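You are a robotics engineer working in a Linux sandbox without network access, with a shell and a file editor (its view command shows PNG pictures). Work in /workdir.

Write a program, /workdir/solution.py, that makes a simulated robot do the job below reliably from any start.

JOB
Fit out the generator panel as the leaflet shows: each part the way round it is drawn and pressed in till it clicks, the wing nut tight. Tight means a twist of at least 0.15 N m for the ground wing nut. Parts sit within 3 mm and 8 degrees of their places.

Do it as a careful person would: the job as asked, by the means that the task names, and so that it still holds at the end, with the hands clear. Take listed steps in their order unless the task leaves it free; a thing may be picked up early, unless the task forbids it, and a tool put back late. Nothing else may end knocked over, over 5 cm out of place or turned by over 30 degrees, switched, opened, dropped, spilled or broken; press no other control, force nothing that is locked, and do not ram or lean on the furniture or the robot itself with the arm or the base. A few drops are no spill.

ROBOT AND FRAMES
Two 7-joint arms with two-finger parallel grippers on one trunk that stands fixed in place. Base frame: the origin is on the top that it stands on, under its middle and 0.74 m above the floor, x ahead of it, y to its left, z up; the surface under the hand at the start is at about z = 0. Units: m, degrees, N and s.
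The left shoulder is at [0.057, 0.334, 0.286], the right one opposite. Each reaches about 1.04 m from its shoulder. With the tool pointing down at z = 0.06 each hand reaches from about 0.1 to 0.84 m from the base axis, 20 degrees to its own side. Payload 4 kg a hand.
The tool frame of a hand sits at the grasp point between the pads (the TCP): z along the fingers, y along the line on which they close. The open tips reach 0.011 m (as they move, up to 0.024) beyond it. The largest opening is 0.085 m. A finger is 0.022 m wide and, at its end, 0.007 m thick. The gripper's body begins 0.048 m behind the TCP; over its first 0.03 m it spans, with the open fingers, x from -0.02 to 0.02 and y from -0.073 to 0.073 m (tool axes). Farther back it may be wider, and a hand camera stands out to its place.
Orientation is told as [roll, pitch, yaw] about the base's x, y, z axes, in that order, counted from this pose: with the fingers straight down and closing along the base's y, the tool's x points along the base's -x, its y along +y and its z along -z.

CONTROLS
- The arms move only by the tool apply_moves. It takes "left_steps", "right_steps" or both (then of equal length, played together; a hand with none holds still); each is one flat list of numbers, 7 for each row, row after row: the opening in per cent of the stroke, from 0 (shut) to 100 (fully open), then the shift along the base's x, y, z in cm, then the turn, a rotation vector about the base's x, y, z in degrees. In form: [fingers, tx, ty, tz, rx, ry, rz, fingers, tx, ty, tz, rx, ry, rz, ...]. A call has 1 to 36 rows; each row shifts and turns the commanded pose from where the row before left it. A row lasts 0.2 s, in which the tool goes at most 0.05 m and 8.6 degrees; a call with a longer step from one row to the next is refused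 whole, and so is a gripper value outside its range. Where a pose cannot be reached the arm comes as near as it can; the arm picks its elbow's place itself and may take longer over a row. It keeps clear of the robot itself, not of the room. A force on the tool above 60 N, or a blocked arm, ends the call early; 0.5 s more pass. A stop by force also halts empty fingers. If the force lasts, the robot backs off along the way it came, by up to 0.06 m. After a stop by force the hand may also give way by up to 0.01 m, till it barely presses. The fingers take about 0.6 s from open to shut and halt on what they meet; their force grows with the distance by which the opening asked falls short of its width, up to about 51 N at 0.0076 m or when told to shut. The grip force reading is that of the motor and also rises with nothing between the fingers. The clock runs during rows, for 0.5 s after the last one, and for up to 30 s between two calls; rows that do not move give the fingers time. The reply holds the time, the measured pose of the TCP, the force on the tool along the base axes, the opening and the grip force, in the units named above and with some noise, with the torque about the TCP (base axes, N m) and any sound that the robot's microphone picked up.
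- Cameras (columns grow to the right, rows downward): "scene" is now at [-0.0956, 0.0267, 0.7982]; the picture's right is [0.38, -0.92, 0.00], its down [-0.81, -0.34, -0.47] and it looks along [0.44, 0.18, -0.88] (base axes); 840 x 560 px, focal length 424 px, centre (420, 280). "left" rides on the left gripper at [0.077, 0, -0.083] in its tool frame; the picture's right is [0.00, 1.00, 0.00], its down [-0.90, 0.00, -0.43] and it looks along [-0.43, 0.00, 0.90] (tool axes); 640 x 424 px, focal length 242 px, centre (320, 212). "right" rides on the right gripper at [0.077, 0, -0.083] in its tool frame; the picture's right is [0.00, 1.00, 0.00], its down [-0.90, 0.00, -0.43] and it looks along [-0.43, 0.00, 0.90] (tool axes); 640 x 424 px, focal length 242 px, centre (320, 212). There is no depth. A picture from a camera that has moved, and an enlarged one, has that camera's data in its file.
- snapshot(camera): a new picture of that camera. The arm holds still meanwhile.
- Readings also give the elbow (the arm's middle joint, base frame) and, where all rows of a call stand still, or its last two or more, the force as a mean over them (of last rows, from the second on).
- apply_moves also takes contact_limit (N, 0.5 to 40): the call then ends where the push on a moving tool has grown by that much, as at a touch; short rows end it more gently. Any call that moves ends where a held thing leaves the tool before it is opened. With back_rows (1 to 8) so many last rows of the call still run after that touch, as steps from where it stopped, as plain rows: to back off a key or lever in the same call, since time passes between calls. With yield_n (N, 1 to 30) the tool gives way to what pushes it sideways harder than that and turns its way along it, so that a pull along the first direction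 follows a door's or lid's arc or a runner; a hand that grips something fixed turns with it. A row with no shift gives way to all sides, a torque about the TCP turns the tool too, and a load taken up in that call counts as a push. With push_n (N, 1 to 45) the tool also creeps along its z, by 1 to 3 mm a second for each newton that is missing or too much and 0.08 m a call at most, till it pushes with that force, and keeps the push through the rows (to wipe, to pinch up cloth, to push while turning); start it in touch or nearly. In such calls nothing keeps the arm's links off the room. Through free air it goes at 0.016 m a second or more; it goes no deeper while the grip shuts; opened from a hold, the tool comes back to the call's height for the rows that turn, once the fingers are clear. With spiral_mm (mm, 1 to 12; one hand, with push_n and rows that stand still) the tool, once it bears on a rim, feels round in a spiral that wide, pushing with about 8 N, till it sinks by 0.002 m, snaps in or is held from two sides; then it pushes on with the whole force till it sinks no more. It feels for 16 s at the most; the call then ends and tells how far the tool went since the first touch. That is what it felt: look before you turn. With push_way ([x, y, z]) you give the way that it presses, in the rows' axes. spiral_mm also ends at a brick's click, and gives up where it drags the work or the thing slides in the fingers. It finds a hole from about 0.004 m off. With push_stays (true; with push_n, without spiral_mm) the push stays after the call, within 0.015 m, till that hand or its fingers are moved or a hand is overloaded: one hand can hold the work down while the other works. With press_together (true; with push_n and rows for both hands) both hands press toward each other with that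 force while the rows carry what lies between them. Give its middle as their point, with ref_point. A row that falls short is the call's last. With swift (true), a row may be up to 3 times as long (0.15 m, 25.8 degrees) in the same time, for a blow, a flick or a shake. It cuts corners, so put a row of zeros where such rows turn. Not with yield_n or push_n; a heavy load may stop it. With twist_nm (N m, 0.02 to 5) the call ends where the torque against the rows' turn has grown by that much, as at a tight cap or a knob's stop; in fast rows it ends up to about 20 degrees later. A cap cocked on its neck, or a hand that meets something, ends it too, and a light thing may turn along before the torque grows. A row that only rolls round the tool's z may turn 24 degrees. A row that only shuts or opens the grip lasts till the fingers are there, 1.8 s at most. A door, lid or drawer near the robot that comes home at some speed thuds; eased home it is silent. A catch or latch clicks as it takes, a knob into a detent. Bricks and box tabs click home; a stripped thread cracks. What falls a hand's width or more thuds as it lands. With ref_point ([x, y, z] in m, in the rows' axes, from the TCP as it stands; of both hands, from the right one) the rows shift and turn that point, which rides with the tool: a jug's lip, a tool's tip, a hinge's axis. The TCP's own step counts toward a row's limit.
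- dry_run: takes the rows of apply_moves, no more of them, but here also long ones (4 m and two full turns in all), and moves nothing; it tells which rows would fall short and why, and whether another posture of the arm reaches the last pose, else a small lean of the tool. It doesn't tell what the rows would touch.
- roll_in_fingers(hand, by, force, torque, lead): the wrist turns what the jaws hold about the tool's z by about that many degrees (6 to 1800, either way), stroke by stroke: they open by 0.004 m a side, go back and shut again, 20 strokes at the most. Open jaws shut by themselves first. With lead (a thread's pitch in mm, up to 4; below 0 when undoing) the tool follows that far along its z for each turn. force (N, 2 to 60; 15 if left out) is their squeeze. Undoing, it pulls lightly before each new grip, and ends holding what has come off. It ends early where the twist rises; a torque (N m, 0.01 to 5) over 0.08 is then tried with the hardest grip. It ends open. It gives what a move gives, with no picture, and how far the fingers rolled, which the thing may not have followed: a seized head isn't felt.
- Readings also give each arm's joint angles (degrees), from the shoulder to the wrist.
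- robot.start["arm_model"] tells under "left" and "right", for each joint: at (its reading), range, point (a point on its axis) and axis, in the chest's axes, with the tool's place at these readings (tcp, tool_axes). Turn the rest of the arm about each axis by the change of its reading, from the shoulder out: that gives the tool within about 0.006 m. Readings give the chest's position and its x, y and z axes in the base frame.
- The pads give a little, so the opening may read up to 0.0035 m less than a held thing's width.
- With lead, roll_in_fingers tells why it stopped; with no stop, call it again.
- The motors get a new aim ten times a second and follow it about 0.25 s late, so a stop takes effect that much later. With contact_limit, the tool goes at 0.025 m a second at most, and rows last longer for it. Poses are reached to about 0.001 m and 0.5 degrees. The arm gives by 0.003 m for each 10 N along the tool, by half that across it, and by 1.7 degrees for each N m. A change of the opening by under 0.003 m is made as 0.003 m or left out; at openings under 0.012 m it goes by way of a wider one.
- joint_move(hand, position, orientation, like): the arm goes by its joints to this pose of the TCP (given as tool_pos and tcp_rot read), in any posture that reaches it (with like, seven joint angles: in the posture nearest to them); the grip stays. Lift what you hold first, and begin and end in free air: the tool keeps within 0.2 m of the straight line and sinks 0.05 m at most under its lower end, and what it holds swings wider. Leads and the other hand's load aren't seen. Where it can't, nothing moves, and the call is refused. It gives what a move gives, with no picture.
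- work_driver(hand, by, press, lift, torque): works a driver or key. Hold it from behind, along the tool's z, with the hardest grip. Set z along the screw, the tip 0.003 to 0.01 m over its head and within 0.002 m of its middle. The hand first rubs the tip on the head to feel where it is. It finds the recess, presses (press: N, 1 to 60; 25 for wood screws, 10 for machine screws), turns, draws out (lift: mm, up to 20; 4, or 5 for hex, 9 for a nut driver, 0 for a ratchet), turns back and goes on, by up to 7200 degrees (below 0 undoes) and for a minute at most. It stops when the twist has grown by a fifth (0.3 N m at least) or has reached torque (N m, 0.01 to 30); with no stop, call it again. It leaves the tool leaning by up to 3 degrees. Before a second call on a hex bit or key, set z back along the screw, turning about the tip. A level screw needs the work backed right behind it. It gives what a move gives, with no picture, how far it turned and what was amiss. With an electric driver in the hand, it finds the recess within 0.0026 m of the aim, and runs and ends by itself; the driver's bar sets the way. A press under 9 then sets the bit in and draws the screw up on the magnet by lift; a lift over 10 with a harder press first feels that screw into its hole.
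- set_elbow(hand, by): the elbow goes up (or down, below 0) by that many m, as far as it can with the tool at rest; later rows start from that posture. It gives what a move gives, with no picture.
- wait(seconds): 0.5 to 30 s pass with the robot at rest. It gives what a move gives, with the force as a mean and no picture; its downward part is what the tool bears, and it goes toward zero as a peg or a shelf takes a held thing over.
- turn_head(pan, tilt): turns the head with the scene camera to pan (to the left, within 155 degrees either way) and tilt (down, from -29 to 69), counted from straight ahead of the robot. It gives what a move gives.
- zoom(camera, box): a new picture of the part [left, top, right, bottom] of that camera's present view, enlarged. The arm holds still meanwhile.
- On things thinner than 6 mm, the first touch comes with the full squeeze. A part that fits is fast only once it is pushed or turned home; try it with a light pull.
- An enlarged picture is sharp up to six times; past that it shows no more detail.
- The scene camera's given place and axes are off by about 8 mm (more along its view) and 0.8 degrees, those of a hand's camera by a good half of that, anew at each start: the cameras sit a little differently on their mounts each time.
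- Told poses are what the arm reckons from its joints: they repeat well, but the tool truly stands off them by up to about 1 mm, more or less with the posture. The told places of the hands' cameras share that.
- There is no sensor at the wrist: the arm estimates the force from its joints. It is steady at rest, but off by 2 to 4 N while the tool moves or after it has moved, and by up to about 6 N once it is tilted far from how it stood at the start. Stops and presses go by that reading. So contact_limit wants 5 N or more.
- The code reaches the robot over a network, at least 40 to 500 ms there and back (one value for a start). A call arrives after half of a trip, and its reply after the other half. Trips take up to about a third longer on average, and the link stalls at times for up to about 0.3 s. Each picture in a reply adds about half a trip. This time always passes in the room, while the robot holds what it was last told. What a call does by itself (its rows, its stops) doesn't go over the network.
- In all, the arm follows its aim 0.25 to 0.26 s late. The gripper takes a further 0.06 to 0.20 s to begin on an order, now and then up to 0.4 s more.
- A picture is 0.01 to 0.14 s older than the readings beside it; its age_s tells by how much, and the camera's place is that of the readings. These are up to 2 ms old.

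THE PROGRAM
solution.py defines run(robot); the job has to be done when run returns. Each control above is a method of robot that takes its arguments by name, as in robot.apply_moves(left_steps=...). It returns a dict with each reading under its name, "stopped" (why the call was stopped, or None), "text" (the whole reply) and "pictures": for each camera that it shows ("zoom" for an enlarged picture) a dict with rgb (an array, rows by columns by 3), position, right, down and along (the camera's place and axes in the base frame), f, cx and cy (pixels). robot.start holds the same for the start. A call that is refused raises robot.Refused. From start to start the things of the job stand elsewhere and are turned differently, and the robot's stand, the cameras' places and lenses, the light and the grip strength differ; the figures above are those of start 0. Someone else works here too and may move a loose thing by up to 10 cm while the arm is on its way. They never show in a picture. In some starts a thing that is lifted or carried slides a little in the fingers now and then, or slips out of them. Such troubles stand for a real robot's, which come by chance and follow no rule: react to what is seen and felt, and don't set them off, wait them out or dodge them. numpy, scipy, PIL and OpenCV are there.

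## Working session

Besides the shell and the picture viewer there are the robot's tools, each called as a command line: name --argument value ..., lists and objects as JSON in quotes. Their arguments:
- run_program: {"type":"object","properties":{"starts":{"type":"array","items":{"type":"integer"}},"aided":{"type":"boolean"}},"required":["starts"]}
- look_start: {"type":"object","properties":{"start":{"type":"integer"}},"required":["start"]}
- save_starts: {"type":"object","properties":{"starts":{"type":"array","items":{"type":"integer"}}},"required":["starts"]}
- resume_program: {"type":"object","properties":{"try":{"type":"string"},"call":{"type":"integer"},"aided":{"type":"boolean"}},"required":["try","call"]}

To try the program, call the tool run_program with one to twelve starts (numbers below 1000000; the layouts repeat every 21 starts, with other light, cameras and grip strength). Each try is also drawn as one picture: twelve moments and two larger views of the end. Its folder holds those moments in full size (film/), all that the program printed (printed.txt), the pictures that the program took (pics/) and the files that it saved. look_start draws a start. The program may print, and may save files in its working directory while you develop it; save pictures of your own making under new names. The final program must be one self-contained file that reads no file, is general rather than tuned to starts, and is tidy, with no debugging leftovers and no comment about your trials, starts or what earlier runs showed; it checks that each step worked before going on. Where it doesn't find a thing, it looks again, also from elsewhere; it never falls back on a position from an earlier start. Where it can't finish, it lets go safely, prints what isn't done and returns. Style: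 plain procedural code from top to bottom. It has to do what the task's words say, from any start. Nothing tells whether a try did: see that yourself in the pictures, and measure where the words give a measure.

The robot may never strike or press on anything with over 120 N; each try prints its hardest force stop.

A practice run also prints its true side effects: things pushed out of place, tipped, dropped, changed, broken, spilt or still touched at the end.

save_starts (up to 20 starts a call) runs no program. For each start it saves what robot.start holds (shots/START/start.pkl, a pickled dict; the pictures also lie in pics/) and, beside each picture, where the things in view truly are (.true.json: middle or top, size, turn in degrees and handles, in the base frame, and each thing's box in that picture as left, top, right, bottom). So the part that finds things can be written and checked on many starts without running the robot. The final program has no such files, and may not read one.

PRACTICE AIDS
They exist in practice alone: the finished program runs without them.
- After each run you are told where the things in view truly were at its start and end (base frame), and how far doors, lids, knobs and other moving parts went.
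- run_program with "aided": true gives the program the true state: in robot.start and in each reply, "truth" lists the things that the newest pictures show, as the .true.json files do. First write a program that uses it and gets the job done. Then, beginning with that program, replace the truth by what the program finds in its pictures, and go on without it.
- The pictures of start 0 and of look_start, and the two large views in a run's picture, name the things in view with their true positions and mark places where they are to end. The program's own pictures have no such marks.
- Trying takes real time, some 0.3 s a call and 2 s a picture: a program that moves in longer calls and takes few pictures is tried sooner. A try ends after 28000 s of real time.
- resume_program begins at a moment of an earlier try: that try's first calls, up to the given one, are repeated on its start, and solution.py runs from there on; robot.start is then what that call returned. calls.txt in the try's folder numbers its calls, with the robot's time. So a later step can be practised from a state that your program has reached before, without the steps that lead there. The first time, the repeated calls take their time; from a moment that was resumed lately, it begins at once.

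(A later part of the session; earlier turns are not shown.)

```bash
cd /workdir; cat dev/src/h_grasp.py
```

```text
# ---------------------------------------------------------------- choosing how to take a part
# A part gets to its seat by one errand or several.  Each errand ends at a stage: a set of poses in
# which the part may be left, with what it would cost to go on from each.

HOVER = 70 * MM
SLACK = 9 * MM
STEEPEST = 62
PAD_HALF_WIDTH = 11 * MM
WING_TIPS = 13 * MM
SHUNT_LIFT = 5 * MM
STROKE_TURNS = (50, 100, 150, 200)
NO_PLAN = dict(cost=np.inf)


def floor_height(name, pose):
    """The height of what a part rests on in this pose: the plate's, if it hangs in a hole."""
    shape = KINDS[name]
    over_plate = carry(pose, shape["height"] / 2 * Z)[2] > PLATE_HEIGHT - 4 * MM
    return max(carry(pose, shape["corners"])[:, 2].min(), PLATE_HEIGHT * over_plate)


def floor_under(name, pose):
    """The level plane on which a part rests in this pose, in its own frame."""
    return pose[2] - [0, 0, 0, floor_height(name, pose)]


def grasps_for(name, floors, steepest):
    """Ways to hold a part by its flange with the fingertips clear of two planes, one at each end of the errand.

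    A nut that is not to be turned may also be held by the tips of its wings, between level pads if it lies on one.
    Yields, for each width across the pads, the tool's poses in the part's frame and their costs."""
    shape = KINDS[name]
    (across, along), middle, askew = shape["width"], shape["height"] / 2, 0.55
    groups = [(along, (0, 180), middle), (across, (90, 270), middle)]
    upright_only = min(steepest) <= 1
    if name == NUT:
        roll = np.degrees(np.arctan2(floors[0][0] * floors[0][1], floors[0][1] ** 2 + 0.05))
        groups[1] = (2 * shape["half"][0], () if upright_only else (90 - roll, 270 - roll), WING_TIPS)
    elif shape["round"]:
        groups, askew = [(across, range(0, 360, 30), middle)], 0.27
    clearance = (2.5 if upright_only else 1.5) * MM
    for width, bearings, height in groups:
        centre, grasps, costs = np.array([0, 0, height, 1]), [], []
        for bearing, pitch in itertools.product(bearings, range(-180, 180, 12)):
            axes = (turn(Z, bearing) @ frame(POINTING_DOWN) @ turn(Y, pitch))[:3, :3]
            sideways, closing, downward = (np.array(floors)[:, :3] @ axes).T
            leans = np.degrees(np.arccos(np.clip(-downward, -1, 1)))
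            if (leans > steepest).any() or np.abs(closing).max() > askew:
                continue
            asides = np.arange(-7.5, 8, 2.5)[:, None] * MM
            room = floors @ centre + asides * sideways - clearance - np.abs(sideways) * PAD_HALF_WIDTH
            depths = np.minimum(((room - np.abs(closing) * (width / 2 + 7 * MM)) / -downward).min(1), 7 * MM)
            best = (np.minimum(depths, 3 * MM) - 40 * asides[:, 0] ** 2).argmax()
            if depths[best] > -1.7 * MM:
                grasps.append(frame(axes, centre[:3] + axes @ [asides[best, 0], 0, depths[best] - tip_reach(width)]))
                costs.append(leans @ [0.02, 0.06] + 300 * max(3 * MM - depths[best], 0))
        if grasps:
            yield width, np.array(grasps), np.array(costs)


def seat_stage(cell, step):
    """All the poses in which the step's part sits as the leaflet draws it."""
    name, seat = step
    count = 12 if name == NUT else KINDS[name]["alike"] or 12
    goals = [cell["panel"] @ shift(*np.multiply(seat, MM)) @ turn(Z, 360 * k / count) for k in range(count)]
    steepest, turns = (1, STROKE_TURNS) if name == NUT else (25, ())
    return dict(goals=np.array(goals), onward=np.zeros(count), floor=[0, 0, 1, 0], steepest=steepest,
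                turns=turns, last=True)


def table_stage(spots, name, rest, before):
    """The poses in which a part that lay as before may be left on these spots of the table, to rest this side up.

    One that was upside down, or is squat and lay on its side, is turned only so far that it settles by itself."""
    if lean_of(before[:3, 2]) > (120 if KINDS[name]["depth"] else 45):
        short = min(27, lean_of((rest @ inverse(before))[:3, 2]) / 2)
        rest = grounded(rest @ turn(np.cross(before[2, :3], rest[2, :3]), short), KINDS[name]["corners"])
    goals = np.array([shift(*spot) @ turn(Z, yaw) @ rest for spot in spots for yaw in range(0, 360, 30)])
    return dict(goals=goals, onward=np.zeros(len(goals)), floor=floor_under(name, rest), steepest=STEEPEST,
                turns=(), last=False)


def way_down(tools, slanted=False):
    """The stations of a straight way to these tool poses."""
    return [drawn_back(tools, share * HOVER, slanted) for share in (1, 0.6, 0.3, 0)]


def grasp_costs(cell, hand, part, poses, width, grasps, turns=(), slanted=False):
    """The costs and first joints of coming down on the part in each pose with each grasp, and then turning it."""
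    tools = (poses[:, None] @ grasps).reshape(-1, 4, 4)
    way = way_down(tools, slanted) + [tools @ turn(Z, angle) for angle in turns]
    costs, joints = way_costs(cell, hand, way, hand_balls(width + SLACK), barriers_for(cell, hand, part))
    return costs.reshape(len(poses), -1), joints.reshape(len(poses), -1, 7)


def errands_of(cell, hand, part, starts, stage):
    """For each pose that a part may start from, the easiest way for a hand to take it to a stage."""
    plans = [NO_PLAN] * len(starts)
    floors = [floor_under(part["name"], starts[0]), stage["floor"]]
    for width, grasps, costs in grasps_for(part["name"], floors, [STEEPEST, stage["steepest"]]):
        for slanted in (False, True):
            taking, joints = grasp_costs(cell, hand, part, starts, width, grasps, slanted=slanted)
            if np.isfinite(taking).any():
                break
        costs = costs + taking + 2 * slanted + length(joints - joints_of(cell, hand)) / 120
        able = np.isfinite(costs).any(0)
        if able.any():
            placing = grasp_costs(cell, hand, part, stage["goals"], width, grasps[able], stage["turns"])[0]
            costs[:, able] += (placing + stage["onward"][:, None]).min(0)
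        for k, best in enumerate(costs.argmin(1)):
            if costs[k, best] < plans[k]["cost"]:
                plans[k] = dict(cost=costs[k, best], hand=hand, part=part, width=width, grasp=grasps[best],
                                joints=joints[k, best], slanted=slanted, stage=stage)
    return plans


def easiest(plans):
    return min(plans, key=lambda plan: plan["cost"], default=NO_PLAN)


def errands(cell, part, starts, stages):
    """For each pose that a part may start from, the easiest errand by either hand to any of the stages."""
    options = [errands_of(cell, hand, part, starts, stage) for hand in HANDS for stage in stages]
    return [easiest(plans) for plans in zip(*options)]


def reach_costs(cell, hand, points, leans):
    """How awkward it is for a hand to come down on each of these points, turned as suits it best."""
    rotations = np.array([turn(Z, yaw) @ frame(POINTING_DOWN) @ turn(Y, lean)
                          for yaw in range(0, 360, 90) for lean in leans])
    tools = np.array([shift(*point) @ rotations @ shift(0, 0, -0.03) for point in points]).reshape(-1, 4, 4)
    costs = way_costs(cell, hand, way_down(tools)[::3], hand_balls(0.05), barriers_for(cell, hand))[0]
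    return costs.reshape(len(points), -1).min(1)


def free_spots(cell, hands, part, step):
    """A few clear places on the table that these hands reach, and from which the step's seat is handy."""
    spots = level_grid(cell["panel"][:3, 3], 0.6, 0.04, 0).reshape(-1, 3)
    spots = spots[on_work_top(cell, spots) & (carry(inverse(cell["panel"]), spots)[:, 1] > -0.27)]
    room = gaps_to(standing_things(cell), np.c_[spots + 0.02 * Z, np.full(len(spots), 0.04)][:, None]).min(0)
    spots, room = spots[room > 0.02], room[room > 0.02]
    seat = carry(cell["panel"], np.multiply(step[1], MM)) + 0.02 * Z
    reach = {hand: reach_costs(cell, hand, spots + 0.02 * Z, [0]) for hand in HANDS}
    onward = np.min([reach[hand] + reach_costs(cell, hand, [seat], [0, -24, 24]) for hand in HANDS], axis=0)
    chosen = []
    for hand in hands:
        costs = reach[hand] + onward + 2 * length(spots - middle_of(part)) + 2 * length(spots - seat) - 50 * room
        for _ in range(3):
            for spot in chosen:
                costs[length(spots - spot) < 0.09] = np.inf
            chosen.append(spots[costs.argmin()])
    return chosen


def short_moves(cell, part, stages, spots):
    """The short, level moves for which a part has room, and what it would cost to go on after each.

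    Where no errand could follow, a move is the better the nearer it takes the part to one of the spots."""
    corners, middle = carry(part["pose"], KINDS[part["name"]]["corners"]), middle_of(part)
    moves = np.vstack([layer(circle(2 * distance, corners=12), 0) for distance in (0.035, 0.08, 0.13)])
    swept = corners + SHUNT_LIFT * Z + np.linspace(0, 1, 9)[:, None, None, None] * moves[:, None]
    room = gaps_to(standing_things(cell, part), np.concatenate([swept, 0 * swept[..., :1]], -1))
    clear = (room >= np.minimum(room[:, :1], 3 * MM)).all((0, 1)) & on_work_top(cell, middle + moves)
    if floor_height(part["name"], part["pose"]) >= PLATE_HEIGHT:
        clear &= (np.abs(carry(inverse(cell["panel"]), middle + moves))[:, :2] < [0.17, 0.06]).all(1)
    onward = errands(cell, part, np.array([shift(*move) @ part["pose"] for move in moves]), stages)
    astray = length(np.array(spots)[:, None] - middle - moves).min(0)
    return moves[clear], (np.minimum([plan["cost"] + 4 for plan in onward], 70 + 80 * astray) + 20 * astray)[clear]


def pinches_for(part):
    """Ways to pinch a part across any of its widths.  Yields each width with the tool's poses for it."""
    corners, middle = carry(part["pose"], KINDS[part["name"]]["corners"]), middle_of(part)
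    floor = floor_height(part["name"], part["pose"])
    for heading in range(0, 180, 15):
        closing = turn(Z, heading)[:3, 1]
        reaches = (corners - middle) @ closing
        width, centre = np.ptp(reaches), middle + closing * (reaches.max() + reaches.min()) / 2
        askew = min(np.degrees(0.5 * (corners[:, 2].max() - floor) / width), 18)
        tools = np.array([shift(*centre) @ turn(Z, heading + half) @ turn(X, roll) @ frame(POINTING_DOWN)
                          @ turn(Y, pitch) for half in (0, 180) for roll in (0, -askew, askew)
                          for pitch in range(-60, 61, 15)])
        yield width, skimming(tools @ shift(0, 0, 8 * MM - tip_reach(width)), width, floor)


def pushes_for(part, move):
    """The tool's poses in which the fingers, nearly shut, stand behind a part to push it along a move."""
    corners, middle = carry(part["pose"], KINDS[part["name"]]["corners"]), middle_of(part)
    behind = middle - unit(move) * (((middle - corners) @ unit(move)).max() + 22 * MM)
    heading = np.degrees(np.arctan2(move[1], move[0]))
    tools = np.array([shift(*behind) @ turn(turn(Z, bearing)[:3, 0], lean) @ turn(Z, heading + yaw)
                      @ frame(POINTING_DOWN) @ shift(aside * MM, 0, -tip_reach(SLACK)) for lean in (0, 20, 40, 60)
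                      for bearing in range(0, 360, 45) for yaw in (90, 180, 270) for aside in (0, -9, 9)])
    tools = skimming(tools, SLACK, floor_height(part["name"], part["pose"]))
    body = [placed(KINDS[part["name"]]["hull"], part["pose"], 2 * MM)]
    gaps = [gaps_to(body, carry_balls(station, hand_balls(SLACK)))[0] for station in way_down(tools)]
    return tools[np.min(gaps, axis=0) > 0]


def skimming(tools, gap, floor):
    """These tool poses, raised or lowered till the fingertips are just off the floor."""
    tools[:, 2, 3] += floor + 2.5 * MM - carry_balls(tools, hand_balls(gap))[..., 2].min(1)
    return tools


def shunt_by(cell, hand, part, width, tools, slanted, moves, onward):
    """The easiest way for a hand to come to one of these tool poses and to make one of the moves from there."""
    balls, barriers = hand_balls(width + SLACK), barriers_for(cell, hand, part)
    if len(tools):
        tools = tools[np.isfinite(way_costs(cell, hand, way_down(tools, slanted), balls, barriers)[0])]
    if not len(tools):
        return NO_PLAN
    tools, chosen = np.repeat(tools, len(moves), axis=0), np.tile(np.arange(len(moves)), len(tools))
    moved = np.array([[shift(*share * move) for move in moves] for share in (0.3, 0.6, 0.85, 1.1)])[:, chosen] @ tools
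    way = [*way_down(tools, slanted), *moved, drawn_back(moved[-1], HOVER, slanted)]
    costs, joints = way_costs(cell, hand, way, balls, barriers)
    costs += onward[chosen] + lean_of(-tools[:, :3, 2]) / 20 + 2 * slanted
    costs += length(joints - joints_of(cell, hand)) / 120
    best = costs.argmin()
    return dict(cost=costs[best], hand=hand, part=part, width=width, grasp=inverse(part["pose"]) @ tools[best],
                joints=joints[best], slanted=slanted, move=moves[chosen[best]])


def plan_shunt(cell, part, stages, spots):
    """The easiest way to move a part a little that is hard to grip where it lies: in a pinch, or else by a push."""
    moves, onward = short_moves(cell, part, stages, spots)
    if not len(moves):
        return NO_PLAN
    plans = [shunt_by(cell, hand, part, width, tools, slanted, moves, onward + 100 * width)
             for hand in HANDS for width, tools in pinches_for(part) for slanted in (False, True)]
    plans += [shunt_by(cell, hand, part, 0, pushes_for(part, move), False, move[None], np.array([cost + 25]))
              for hand in HANDS for move, cost in zip(moves, onward) if length(move) < 0.05]
    return easiest(plans)


def plan_by_stages(cell, part, step):
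    """The easiest errand that takes a part to a better place or pose for the step: upright, or else on its side."""
    name, shape, spots = part["name"], KINDS[part["name"]], free_spots(cell, HANDS, part, step)

    def onward_from(rest, stages):
        starts = table_stage(spots, name, rest, np.eye(4))["goals"]
        return np.array([plan["cost"] + 6 for plan in errands(cell, part, starts, stages)])
    seat, upright = seat_stage(cell, step), shape["rests"][0]
    from_upright = onward_from(upright, [seat])
    stages = [dict(table_stage(spots, name, upright, part["pose"]), onward=from_upright)]
    plans = errands(cell, part, part["pose"][None], stages)
    for rest in [rest for rest in shape["rests"] if 45 < lean_of(rest[:3, 2]) < 100]:
        if easiest(plans)["cost"] < 28:
            break
        onward = onward_from(rest, [seat, dict(table_stage(spots, name, upright, rest), onward=from_upright)])
        spins = range(0, 360, 60) if shape["alike"] == 0 and lean_of(part["pose"][:3, 2]) > 120 else [0]
        sides = [dict(table_stage(spots, name, rest @ turn(Z, spin), part["pose"]), onward=onward) for spin in spins]
        plans += errands(cell, part, part["pose"][None], sides)
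        stages += sides[::2]
    if easiest(plans)["cost"] > 28:
        plans.append(plan_shunt(cell, part, [seat, *stages], spots))
    return easiest(plans)


def plan_step(cell, step):
    """The easiest errand that furthers a step, or None: a part straight to its seat if that goes well.

    Of two like parts, one that lies on the plate comes first.  A round part whose turn matters has
    to face up before it is fitted, as its turn doesn't show otherwise."""
    parts = loose_parts(cell, step[0])
    parts = [part for part in parts if floor_height(step[0], part["pose"]) >= PLATE_HEIGHT] or parts
    best = easiest([errands(cell, part, part["pose"][None], [seat_stage(cell, step)])[0] for part in parts
                    if step[0] != "round outlet" or lean_of(part["pose"][:3, 2]) < 45])
    if best["cost"] > 16:
        best = easiest([best, *[plan_by_stages(cell, part, step) for part in parts]])
    return best if np.isfinite(best["cost"]) else None
```

```bash
cd /workdir; md5sum solution.py; ls runs/040_start2023 runs/040_start2014; echo ---2023; cat runs/040_start2023/printed.txt | tail -30; echo ---2014; cat runs/040_start2014/printed.txt | tail -30; ls runs/040_start2014/pics | wc -l; tail -15 runs/040_start2023/calls.txt | cut -c1-200
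```

```text
9226b7d5704526f3985952375575595d  solution.py
runs/040_start2014:
calls.txt
film
film.png
pics
printed.txt
solution.py

runs/040_start2023:
calls.txt
film
film.png
pics
printed.txt
solution.py
---2023
The wing nut is tight at 0.65 N m.
The green pilot light slipped from the fingers.
Not done: green pilot light, orange pilot light, square outlet, square outlet, reset breaker, reset breaker, round outlet, accessory port, dust cap
---2014
The wing nut is tight at 0.45 N m.
The reset breaker slipped from the fingers.
The accessory port slipped from the fingers.
All parts are fitted.
248
231 489.1 s snapshot
232 489.4 s zoom
233 490.7 s zoom
234 492.0 s zoom
235 493.3 s zoom
236 494.6 s zoom
237 495.9 s zoom
238 500.3 s joint_move
239 502.8 s joint_move
240 502.9 s snapshot
241 503.3 s zoom
242 511.2 s snapshot
243 511.6 s zoom
244 519.6 s snapshot
245 520.0 s zoom
```

```bash
cd /workdir; cat dev/src/i_work.py dev/src/z_run.py
```

```text
# ---------------------------------------------------------------- handling a part

def held_pose(cell, part):
    return tool_of(cell, part["hand"]) @ part["in_hand"]


def grips(cell, hand, width):
    return width - 5 * MM < gap_of(cell, hand) < width + 2.5 * MM


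def still_held(cell, part):
    """Whether the part is still between the fingers.  If it is not, it counts as missing from now on."""
    if part["state"] == "held":
        part["pose"] = held_pose(cell, part)
        if not grips(cell, part["hand"], part["width"]):
            play(cell, part["hand"], still(4))
        if gap_of(cell, part["hand"]) < 3 * MM:
            print(f"The {part['name']} slipped from the fingers.")
            forget(cell, part)
    return part["state"] == "held"


def come_down(cell, plan):
    """Lower the open fingers from above a part to the planned pose.  Tells whether they met nothing on the way."""
    hand, target = plan["hand"], plan["part"]["pose"] @ plan["grasp"]
    set_fingers(cell, hand, plan["width"] + SLACK)
    glide(cell, hand, drawn_back(target, 45 * MM, plan["slanted"]))
    return glide(cell, hand, target, 5 * MM, contact_limit=10)


def hover_of(plan):
    return drawn_back(plan["part"]["pose"] @ plan["grasp"], HOVER, plan["slanted"])


def take(plan, threaded):
    plan["part"].update(state="held", hand=plan["hand"], width=plan["width"], grasp=plan["grasp"],
                        in_hand=inverse(plan["grasp"]), threaded=threaded)


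def pick_up(cell, plan):
    """Come down on a part, grip it and lift it.  Tells whether it came along."""
    hand, part, width = plan["hand"], plan["part"], plan["width"]
    if come_down(cell, plan):
        set_fingers(cell, hand, 0)
        if grips(cell, hand, width):
            take(plan, threaded=False)
        else:
            set_fingers(cell, hand, width + SLACK)
    if part["state"] != "held":
        cell["failed"][hand].append(hover_of(plan))
    rise_to(cell, hand, hover_of(plan))
    return still_held(cell, part)


def shunt(cell, plan):
    """Move a part a little: pinched and just off the table, or pushed along it.  Then see how it lies."""
    hand, part, width, move = plan["hand"], plan["part"], plan["width"], plan["move"]
    cell["failed"][hand].append(hover_of(plan))
    if come_down(cell, plan):
        start = tool_of(cell, hand)
        if width:
            set_fingers(cell, hand, 0)
            if gap_of(cell, hand) > 3 * MM and glide(cell, hand, shift(0, 0, SHUNT_LIFT) @ start):
                glide(cell, hand, shift(*move + SHUNT_LIFT * Z) @ start, 5 * MM, contact_limit=10)
                glide(cell, hand, shift(0, 0, -SHUNT_LIFT) @ tool_of(cell, hand), 3 * MM, contact_limit=7)
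            set_fingers(cell, hand, width + SLACK)
        else:
            glide(cell, hand, shift(*move + 8 * MM * unit(move)) @ start, 4 * MM, contact_limit=10)
            glide(cell, hand, shift(*-8 * MM * unit(move)) @ tool_of(cell, hand))
        part["pose"] = shift(*(tool_of(cell, hand) - start)[:2, 3], 0) @ part["pose"]
    rise_to(cell, hand, drawn_back(tool_of(cell, hand), HOVER, plan["slanted"]))
    review(cell, hand, part)


def bring(cell, part, stage):
    """Carry a held part to above the easiest of a stage's goals.  Returns that goal, or None."""
    hand = part["hand"]
    for _ in range(4):
        ways = grasp_costs(cell, hand, part, stage["goals"], part["width"], part["grasp"][None], stage["turns"])
        costs, joints = (values[:, 0] for values in ways)
        costs += stage["onward"] + length(joints - joints_of(cell, hand)) / 200
        goal, joints = stage["goals"][costs.argmin()], joints[costs.argmin()]
        if np.isinf(costs.min()):
            break
        arrived = travel(cell, hand, shift(0, 0, HOVER) @ goal @ part["grasp"], joints)
        if not still_held(cell, part):
            break
        if arrived:
            return goal
    return None


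def measure_in_hand(cell, part, view):
    """Note how the part sits between the fingers.  Tells whether the view shows that."""
    shape, tool = GRIPPED[part["name"]], tool_of(cell, part["hand"])
    fingers = finger_pieces(tool, gap_of(cell, part["hand"]), 0.5 * MM)
    pose, met = fit(shape, held_pose(cell, part), view, [1.5, 0.8, 1, 0, 1.5, 1], tool[:3, :3], fingers)
    slid, better = fit(shape, held_pose(cell, part), view, [5, 1, 5, 0, 10, 3], tool[:3, :3], fingers)
    if met < 0.68 and better > met + 0.12:
        pose, met = fit(shape, slid, view, [1.5, 0.8, 1.5, 0, 2, 1], tool[:3, :3], fingers)
    if met > 0.5:
        part.update(pose=pose, in_hand=inverse(tool) @ pose)
    return met > 0.5


def let_go(cell, part, pose, state):
    set_fingers(cell, part["hand"], part["width"] + SLACK)
    part.update(pose=pose, state=state, fallen=False)


def set_down(cell, part, stage):
    """Set a held part on the table in one of a stage's poses, if one can be reached, and see how it lies then."""
    hand = part["hand"]
    goal = bring(cell, part, stage)
    if goal is None:
        return
    measure_in_hand(cell, part, look(cell, hand, around(middle_of(part), 0.04)))
    target = goal @ inverse(part["in_hand"])
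    glide(cell, hand, shift(0, 0, 35 * MM) @ target)
    glide(cell, hand, target, 3 * MM, contact_limit=7)
    if still_held(cell, part):
        let_go(cell, part, part["pose"], "loose")
    lift(cell, hand, HOVER)
    if part["state"] == "loose":
        review(cell, hand, part)


def put_aside(cell, part, step):
    """Get a held part out of the hand and onto the table: on a clear spot if one can be reached."""
    spots = free_spots(cell, [part["hand"]], part, step)
    for rest in KINDS[part["name"]]["rests"]:
        if still_held(cell, part):
            set_down(cell, part, table_stage(spots, part["name"], rest, np.eye(4)))
    if still_held(cell, part):
        lowered = shift(0, 0, -part["pose"][2, 3]) @ tool_of(cell, part["hand"])
        glide(cell, part["hand"], lowered, 5 * MM, contact_limit=7)
        let_go(cell, part, held_pose(cell, part), "loose")
        lift(cell, part["hand"], HOVER)


def on_its_stud(cell, part, step):
    off = carry(inverse(cell["panel"]), part["pose"][:3, 3]) - np.multiply(step[1], MM)
    return part["name"] == NUT and length(off[:2]) < 7 * MM and lean_of(part["pose"][:3, 2]) < 15


def fetch(cell, step):
    """Get a part for the step into a hand that can fit it.  Returns the part, or None.

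    A nut that has fallen onto its stud has only to be turned, so it counts as taken once a hand is over it."""
    name, seen, looks, setbacks = step[0], None, 0, 0
    for _ in range(45):
        if name in missing_names(cell) and (name in cell["last seen"] or not loose_parts(cell, name)):
            search(cell, [name], cell["last seen"].pop(name, None))
        plan = plan_step(cell, step)
        if plan is None:
            setbacks += 1
            if setbacks == 3:
                break
            for part in loose_parts(cell, name):
                forget(cell, part)
            continue
        hand, part = plan["hand"], plan["part"]
        hover, tool = hover_of(plan), tool_of(cell, hand)
        if part is not seen or length((hover - tool)[:3, 3]) > 0.025 or length(rotation_between(tool, hover)) > 15:
            set_fingers(cell, hand, plan["width"] + SLACK)
            if not travel(cell, hand, hover, plan["joints"]):
                continue
            if part is not seen or looks < 3:
                seen, looks = review(cell, hand, part), looks + 1
                if seen is None:
                    cell["failed"][hand].append(hover)
                continue
        seen, looks = None, 0
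        if "move" in plan:
            shunt(cell, plan)
        elif plan["stage"]["last"] and on_its_stud(cell, part, step):
            take(plan, threaded=True)
            return part
        elif pick_up(cell, plan):
            if plan["stage"]["last"]:
                return part
            set_down(cell, part, plan["stage"])
            if part["state"] == "held":
                put_aside(cell, part, step)
    return None


# ---------------------------------------------------------------- fitting a part

def press(cell, hand, force, rows, **options):
    """Push straight down with so many newtons.  Returns the tool's pose under that push."""
    play(cell, hand, still(rows), push_n=force, push_way=[0, 0, -1], **options)
    return tool_of(cell, hand)


def ease_off(cell, hand):
    """Take most of the push off the tool."""
    play(cell, hand, [0.25 * MM * max(cell["readings"][f"{hand}_contact_force"][2], 0) * np.eye(6)[2]])


def aim(cell, part, goal):
    """Measure the held part and the holes round its seat in one view.  Returns the seat as this hand sees it."""
    hand = part["hand"]
    view = look(cell, hand, np.vstack([around(middle_of(part), 0.035), carry(goal, layer(circle(130), 0) * MM)]))
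    measure_in_hand(cell, part, view)
    screens = [*screens_over_plate(cell, hand), placed(KINDS[part["name"]]["hull"], part["pose"], 1 * MM)]
    plate, met = fit(RIMS, cell["panel"], view, [1, 1, 0.3, 0, 0, 0.15], screens=screens)
    shown = RIMS["span"][outline_points(RIMS, plate, view, screens)].sum()
    return plate @ inverse(cell["panel"]) @ goal if met > 0.6 and shown > 25 * MM else goal


def set_in(cell, part, step, seat):
    """Lower the held part into its hole or over the stud, feeling for it if need be.  Tells whether it went in."""
    hand, name = part["hand"], part["name"]
    entry = KINDS[name]["depth"] or STUD_HEIGHT - step[1][2] * MM
    deep_enough = {NUT: 8.5 * MM, COLLAR: 3 * MM}.get(name, entry - 5 * MM)
    target = seat @ inverse(part["in_hand"])
    glide(cell, hand, shift(0, 0, entry + 20 * MM) @ target)
    glide(cell, hand, shift(0, 0, entry + 3 * MM) @ target, 4 * MM, contact_limit=8)
    for options in ({}, dict(spiral_mm=3)):
        if not still_held(cell, part):
            return False
        height = press(cell, hand, 8, 4 + int(entry / (3 * MM)), **options)[2, 3] - target[2, 3]
        if deep_enough < height < entry - 3 * MM:
            height = press(cell, hand, 14, 6)[2, 3] - target[2, 3]
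        ease_off(cell, hand)
        if height < deep_enough:
            return still_held(cell, part)
    return False


def has_clicked(cell):
    """Whether the part in work was heard to click home, and not to pop out again."""
    return cell["heard"].count("snap") > cell["heard"].count("pop")


def press_home(cell, hand):
    """Press down, harder each time, until a click is heard."""
    for force in (20, 32, 45):
        if not has_clicked(cell):
            press(cell, hand, force, 7)
    ease_off(cell, hand)


def press_with_fingertips(cell, part, beyond):
    """Press a part that stands in its hole on the top of its flange, either side of any knob.

    If the usual push doesn't do, the hand goes on by so much beyond it."""
    hand, shape = part["hand"], KINDS[part["name"]]
    axes = tool_of(cell, hand)[:3, :3]
    gap = max(shape["knob"] @ np.abs(part["grasp"][:2, 1]) + 2.5 * MM, part["width"] - 16 * MM)
    lowest = [-PAD_HALF_WIDTH * np.clip(axes[2, 0] / 0.1, -1, 1), 0, tip_reach(gap)]
    target = frame(axes, carry(part["pose"], shape["height"] * Z) - axes @ lowest)
    set_fingers(cell, hand, gap)
    glide(cell, hand, shift(0, 0, 25 * MM) @ target)
    glide(cell, hand, shift(0, 0, 2 * MM) @ target, 3 * MM, contact_limit=8)
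    press_home(cell, hand)
    if beyond and not has_clicked(cell):
        press(cell, hand, 45, 7)
        play(cell, hand, [*[-beyond / 4 * np.eye(6)[2]] * 4, *still(2)])
    rise_to(cell, hand, shift(0, 0, HOVER) @ target)


def sits_right(cell, part):
    """Whether the hand's camera shows the part where it was left."""
    shape, hand = KINDS[part["name"]], part["hand"]
    view = look(cell, hand, around(middle_of(part), 0.04))
    pose, met = fit(shape, part["pose"], view, [2, 2, 1, 0.5, 0.5, 2], screens=screens_over_plate(cell, hand, part))
    return met > 0.42 and length((pose - part["pose"])[:3, 3]) < 5 * MM


def twist_of(cell, hand):
    """The torque against a clockwise turn."""
    return cell["readings"][f"{hand}_wrist_torque"][2]


def lasting_twist(cell, hand, unloaded):
    """Turn the nut on by small steps.  Returns the twist that it keeps up against them.

    The reading errs anew after each move, so it is taken as a mean over several steps."""
    twists = []
    while len(twists) < 4 or (len(twists) < 12 and 0.2 < np.mean(twists[-4:]) < FINGER_TIGHT):
        play(cell, hand, [[0, 0, 0, 0, 0, -2], *still(1)])
        twists.append(twist_of(cell, hand) - unloaded)
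    return np.mean(twists[-4:])


def tighten(cell, part, seat):
    """Run the nut down the stud by half turns, with a fresh grip for each.  Tells whether it came tight."""
    hand, start = part["hand"], shift(0, 0, THREAD_PITCH / 2) @ seat @ part["grasp"]
    unloaded = []

    def turned():
        local = inverse(start) @ tool_of(cell, hand)
        return (np.degrees(np.arctan2(local[1, 0], local[0, 0])) + 60) % 360 - 60
    for _ in range(22):
        set_fingers(cell, hand, 47 * MM)
        unloaded.append(twist_of(cell, hand))
        if turned() > 10:
            play(cell, hand, [[0, 0, 0, 0, 0, turned() / 10]] * 10)
        glide(cell, hand, start)
        unloaded.append(twist_of(cell, hand))
        set_fingers(cell, hand, 0)
        if not 10 * MM < gap_of(cell, hand) < 36 * MM:
            return False
        for _ in range(5):
            rows = [[0, 0, -THREAD_PITCH / 48, 0, 0, -7.5]] * round((180 - turned()) / 7.5)
            if not rows or not play(cell, hand, rows, twist_nm=0.4)["stopped"]:
                break
            twist = lasting_twist(cell, hand, np.mean(unloaded))
            if twist >= FINGER_TIGHT:
                print(f"The wing nut is tight at {twist:.2f} N m.")
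                part["pose"] = seat @ turn(Z, -turned())
                return True
    return False


def fit_held_part(cell, part, step):
    """Take a held part to its seat and make it fast there.  Tells whether that worked."""
    hand, name = part["hand"], part["name"]
    goal = bring(cell, part, seat_stage(cell, step))
    cell["heard"] = ""
    for _ in range(3):
        if goal is None or not still_held(cell, part):
            return False
        seat = aim(cell, part, goal)
        if part["threaded"] or set_in(cell, part, step, seat):
            break
        rise_to(cell, hand, shift(0, 0, HOVER) @ goal @ part["grasp"])
    else:
        return False
    part["pose"] = seat
    clicks = KINDS[name]["depth"] > 0
    tight = name == NUT and tighten(cell, part, seat)
    if clicks:
        press_home(cell, hand)
    let_go(cell, part, part["pose"], "fitted")
    lift(cell, hand, HOVER)
    if not (tight or has_clicked(cell) or sits_right(cell, part)):
        forget(cell, part)
        return False
    for beyond in (0, 2 * MM, 3.5 * MM):
        if clicks and not has_clicked(cell):
            press_with_fingertips(cell, part, beyond)
    return tight or has_clicked(cell) or name == COLLAR


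def do_step(cell, step):
    """Fit one part, with several tries.  Tells whether it is fitted."""
    cell["failed"] = {hand: [] for hand in HANDS}
    for _ in range(6):
        part = fetch(cell, step)
        if part is None:
            return False
        if fit_held_part(cell, part, step):
            return True
        if part["state"] == "fitted":
            return False
        if part["state"] == "held":
            put_aside(cell, part, step)
    return False


# ---------------------------------------------------------------- the job

def new_cell(robot):
    """What the program knows of the robot and the room; all that follows adds to it."""
    start = robot.start
    return {"robot": robot, "readings": dict(start), "heard": "", "arms": {hand: arm_of(start, hand) for hand in HANDS},
            "openings": dict.fromkeys(HANDS, WIDEST), "parked": {}, "parts": [], "last seen": {}, "sightings": [],
            "failed": {hand: [] for hand in HANDS}, "trail": {hand: [] for hand in HANDS}, "doubt": 10 * MM,
            "errors": {camera: np.zeros(6) for camera in start["pictures"]},
            "wide": {camera: view_of(picture, np.zeros(6)) for camera, picture in start["pictures"].items()}}


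def run(robot):
    cell = new_cell(robot)
    if not get_bearings(cell):
        print("Not done: the panel could not be found and measured, so nothing is fitted.")
        return
    search(cell, list(KINDS))

    for number, step in enumerate(STEPS):
        if not do_step(cell, step):
            print("Not done:", ", ".join(name for name, _ in STEPS[number:]))
            break
    else:
        print("All parts are fitted.")
    for hand in HANDS:
        park(cell, hand)
```

```bash
cd /workdir; ls runs/040_start2014/film runs/040_start2023/film; ls runs/040_start2023/pics | tail -24; cat dev/t_shunt.py; cat dev/fake.py; cat dev/debug.py
```

```text
runs/040_start2014/film:
00_0s.png
01_49s.png
02_79s.png
03_119s.png
04_171s.png
05_248s.png
06_390s.png
07_543s.png
08_707s.png
09_833s.png
10_978s.png
11_1078s.png

runs/040_start2023/film:
00_0s.png
01_30s.png
02_72s.png
03_87s.png
04_117s.png
05_147s.png
06_194s.png
07_247s.png
08_313s.png
09_388s.png
10_481s.png
11_520s.png
271_zoom.json
271_zoom.png
272_zoom.json
272_zoom.png
273_zoom.json
273_zoom.png
274_zoom.json
274_zoom.png
275_zoom.json
275_zoom.png
276_zoom.json
276_zoom.png
279_scene.json
279_scene.png
280_zoom.json
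280_zoom.png
281_scene.json
281_scene.png
282_zoom.json
282_zoom.png
283_scene.json
283_scene.png
284_zoom.json
284_zoom.png
from t_np import *
import re
def cases():
    for f in sorted(glob.glob('/workdir/runs/02*/log.txt')):
        run=f.split('/')[-2];w=None;step=None;done=None
        for l in open(f):
            m=re.search(r' w(\d\d\d)',l)
            if m: w=int(m[1])
            m=re.search(r"=== STEP \('(.*?)', \((.*?)\)\)",l)
            if m: step=[s for s in STEPS if s[0]==m[1] and str(tuple(s[1]))[1:-1]==m[2]][0]
            if 'push_along' in l and 'END' not in l:
                m=re.search(r'at \[(.*?)\]',l)
                yield run,w,step,np.array(m[1].split(),float)/1000
if __name__=='__main__':
  for run,w,step,at in cases():
    if len(sys.argv)>1 and not any(a in run for a in sys.argv[1:]): continue
    try: cell,v,d=state(run,w+1)
    except Exception as e: continue
    cell,v,d=state(run,w)
    ps=loose_parts(cell,step[0])
    tr=[t for t in d['cell']['readings'].get('truth') or [] if t['name']==step[0] and length(np.array(t['centre'])-at)<0.13]
    ps=[p for p in ps if length(middle_of(p)-at)<0.13]
    if not ps:
        pl=d['points'].mean(0) if d['points'] is not None else at
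        p=recognise(v,pl,[step[0]],[])
        if p is None:
            g=recognise_fallen(v,pl,step[0],[]);p=max(g,key=lambda p:p['worth'],default=None)
        if p is None: print(run,w,'no part');continue
        ps=[p];cell['parts'].append(p)
    part=ps[0];spots=free_spots(cell,HANDS,part,step);st=[seat_stage(cell,step)]
    t=time.time();a=plan_push(cell,part,st,spots) if 'plan_push' in globals() else NO_PLAN;t1=time.time();b=plan_shunt(cell,part,st,spots);t2=time.time()
    def s(p,k): return 'NONE' if np.isinf(p['cost']) else '%s %.1f %s lean %.0f w %.0f sl %d'%(p['hand'],p['cost'],(p[k][:2]*1000).round(),lean_of(-(part['pose']@p['grasp'])[:3,2]),p['width']*1000,p['slanted'])
    print(run,w,step[0][-10:],(middle_of(part)*1000).round(),'| push',s(a,'push'),'%.0fs'%(t1-t),'| shunt',s(b,'move'),'%.0fs'%(t2-t1),flush=True)
# kinematic stand-in for quick checks of the planning code
from common import *
import time
load(globals())
class Refused(Exception): pass
class Fake:
    Refused=Refused
    def __init__(s,n):
        s.start=pickle.load(open(f'/workdir/shots/{n}/start.pkl','rb'));s.arms={h:arm_of(s.start,h) for h in HANDS};s.t=0;s.q={h:np.array(s.start[h+'_joint angles']) for h in HANDS}
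    def joint_move(s,hand,position,orientation,like):
        s.t+=np.abs(np.array(like)-s.q[hand]).max()/30+1;s.q[hand]=np.array(like)
        return {'stopped':None,hand+'_tool_pos':position,hand+'_tcp_rot':orientation,hand+'_joint angles':like,'clock':s.t}
def newcell(n): return new_cell(Fake(n))
if __name__=='__main__':
  for n in map(int,sys.argv[1:]):
    cell=newcell(n);t=time.time();print(n,find_work(cell),cell['wall'],round(time.time()-t,1))
    for hand in HANDS:
        taken=[]
        def likeness(tools): return sum(6 * np.maximum(tools[:, :3, 0] @ e[:3, 0] + 0.3, 0) ** 2 for e in taken)
        for k in range(3):
            t=time.time();r=go_and_look_at(cell,cell['panel'][:3,3],[hand],(0.26,0.32,0.42),likeness);T=tool_of(cell,hand);taken.append(T)
            print('  ',r,joints_of(cell,hand).round(),T[:3,3].round(2),np.round(cell['readings'][hand+'_tcp_rot']),round(cell['robot'].t),round(time.time()-t,1))
    print('  ',[park(cell,h) for h in HANDS],{h:q[0] for h,q in cell['parked'].items()},round(cell['robot'].t))


# ======== dev-only wrapper
import pickle as _pk, time as _tm, traceback as _tb
np.set_printoptions(precision=3,suppress=True,linewidth=200)
_C={'n':0,'t0':_tm.time()}
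def _say(*a): print('[%6.1f]'%_C['cell']['readings']['clock'],*a,file=open('log.txt','a'),flush=True)
def _wrap(name,after=None,before=None):
    f=globals()[name]
    def g(*a,**k):
        if a and isinstance(a[0],dict) and 'robot' in a[0]: _C['cell']=a[0]
        if before: before(*a,**k)
        t=_tm.process_time();r=f(*a,**k);_C[name]=_C.get(name,0)+_tm.process_time()-t
        try: after and after(r,*a,**k)
        except Exception as e: print('debug error',name,repr(e))
        return r
    globals()[name]=g
def _state(cell): return {k:({a:b for a,b in v.items() if a not in('pictures','arm_model')} if k=='readings' else {c:dict(w,image=np.zeros(w['image'].shape[:2]+(0,))) for c,w in v.items()} if k=='wide' else v) for k,v in cell.items() if k!='robot'}
def _look(v,cell,camera,points=None):
    _C['n']+=1
    p=cell['readings']['pictures'];p=p.get('zoom') if points is not None else p[camera]
    _pk.dump(dict(view={k:x for k,x in v.items() if k!='image'},jpg=cv2.imencode('.png',np.asarray(p['rgb']))[1],camera=camera,points=points,cell=_state(cell)),open('w%03d.pkl'%_C['n'],'wb'))
def _yaw(T): return round(float(np.degrees(np.arctan2(T[1,0],T[0,0]))),1)
def _desc(name,T):
    m=carry(T,KINDS[name]['middle']);s='%s at %s yaw %s lean %.0f'%(name,(m*1000).round(1),_yaw(T),lean_of(T[:3,2]))
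    tr=[t for t in _C['cell']['readings'].get('truth',[]) or [] if isinstance(t,dict) and 'centre' in t]
    if tr:
        t=min(tr,key=lambda t:length(np.array(t['centre'])-m));s+=' | true %s d %s yaw %s tilt %s'%(t['name'],((m-t['centre'])*1000).round(1),t['yaw'],t['tilt'])
    return s
def _ask(r,cell,control,**k):
    _C['calls']=_C.get('calls',0)+1
    if r.get('stopped') or r.get('heard'): _say('   !',control,str(r.get('stopped'))[:130],r.get('heard'))
_wrap('look',_look);_wrap('ask',_ask)
_wrap('find_work',lambda r,cell:_say('find_work',r,cell['panel'][:3,3],_yaw(cell['panel']),cell.get('wall')))
_wrap('sight_plate',lambda r,cell,camera,view=None:_say('sight w%03d'%_C['n'],camera,r,(cell['panel'][:2,3]*1000).round(1),_yaw(cell['panel']),(cell['errors'][camera]*1000).round(1)))
_wrap('recognise',lambda r,view,place,*a,**k:_say('recognise w%03d'%_C['n'],(place*1000).round(),'%s met %.2f'%(_desc(r['name'],r['pose']),r['met']) if r else None))
_wrap('swing',lambda r,cell,hand,goal:_say('   swing',hand,r,goal.round(),'dq',np.abs(joints_of(cell,hand)-goal).max().round()))
_wrap('find_route',lambda r,*a:(r is None or len(r)>1) and _say('   route',None if r is None else len(r)))
_wrap('search',lambda r,cell,names,near=None:_say('search',r,missing_names(cell)))
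_wrap('way_costs');_wrap('fit')
def _rel(T,U):
    D=inverse(U)@T;return '%s %s'%((D[:3,3]*1000).round(1),Rotation.from_matrix(D[:3,:3]).as_rotvec(degrees=True).round(1))
def _f(cell,hand): return 'F %s gap %.1f'%(np.round(cell['readings'][hand+'_contact_force'],1),gap_of(cell,hand)*1000)
_wrap('do_step',lambda r,cell,step:_say('STEP DONE' if r else 'STEP FAILED',step[0]),lambda cell,step:_say('=== STEP',step,'call',_C.get('calls')))
_wrap('plan_step',lambda r,cell,step,*a:_say('plan',None if r is None else '%s cost %.1f direct %s pitch %.0f'%(r['hand'],r['cost'],'shunt w %.0f %s'%(r['width']*1000,r['move']) if 'move' in r else r['stage']['last'],lean_of(-r['grasp'][:3,2]))))
_wrap('pick_up',lambda r,cell,plan:_say('pick_up',r,_f(cell,plan['hand']),'width %.1f'%(plan['width']*1000)))
_wrap('measure_in_hand',lambda r,cell,part,view:_say('in hand w%03d'%_C['n'],r,_rel(part['in_hand'],inverse(part['grasp'])),_desc(part['name'],part['pose'])))
_wrap('aim',lambda r,cell,part,goal:_say('aim',_rel(r,goal)))
_wrap('press',lambda r,cell,hand,force,rows,**k:_say('   press',force,k,'z %.1f'%(r[2,3]*1000),(r[:2,3]*1000).round(1),_f(cell,hand),cell['heard']))
_wrap('set_in',lambda r,cell,part,step,seat:_say('set_in',r,_rel(held_pose(cell,part),seat)))
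_wrap('press_with_fingertips',lambda r,cell,part,b:_say('fingertips',b,cell['heard']))
_wrap('shunt',lambda r,cell,plan:_say('shunted',_desc(plan['part']['name'],plan['part']['pose'])))
_wrap('sits_right',lambda r,cell,part:_say('sits_right w%03d'%_C['n'],r,_desc(part['name'],part['pose'])))
_wrap('lasting_twist',lambda r,cell,hand,u:_say('   comes_tight',r,'unloaded %.2f last %.2f'%(u,twist_of(cell,hand)),_f(cell,hand)))
_wrap('tighten',lambda r,cell,part,seat:_say('tighten',r))
_wrap('set_down',lambda r,cell,part,goals:_say('set_down',part['state'],_desc(part['name'],part['pose'])))
_wrap('put_aside',lambda r,*a:_say('put_aside'))
_wrap('forget',lambda r,cell,part:None)
_wrap('bring',lambda r,*a:r is None and _say('bring FAILED'))
_wrap('recognise_fallen',lambda r,view,place,*a:r and _say('fallen? w%03d'%_C['n'],(place*1000).round(),len(r),*['%s met %.2f'%(_desc(p['name'],p['pose']),p['met']) for p in sorted(r,key=lambda p:-p['worth'])[:1]]))
_wrap('hunt',lambda r,cell,camera,name,places:places and _say('hunt w%03d'%_C['n'],len(places),*['FOUND %s met %.2f'%(_desc(name,p['pose']),p['met']) for p in loose_parts(cell,name) if p['fallen']]))
_wrap('review',lambda r,cell,hand,e:(r is None or r['fallen']) and _say('review',r and '%s met %.2f'%(_desc(r['name'],r['pose']),r['met'])))
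_wrap('take',lambda r,plan,threaded:threaded and _say('THREADED'))
#MORE
_run=run
def run(robot):
    for n in ('joint_move','apply_moves'):
        def h(f=getattr(robot,n),n=n,**k):
            try: return f(**k)
            except robot.Refused as e: _say('   REFUSED',n,e);raise
        try: setattr(robot,n,h)
        except Exception as e: print('nowrap',e)
    try: _run(robot)
    except Exception: _tb.print_exc(file=__import__('sys').stdout)
    _say('END real %.0f'%(_tm.time()-_C['t0']),{k:round(v) for k,v in _C.items() if isinstance(v,float) and k!='t0'})
```

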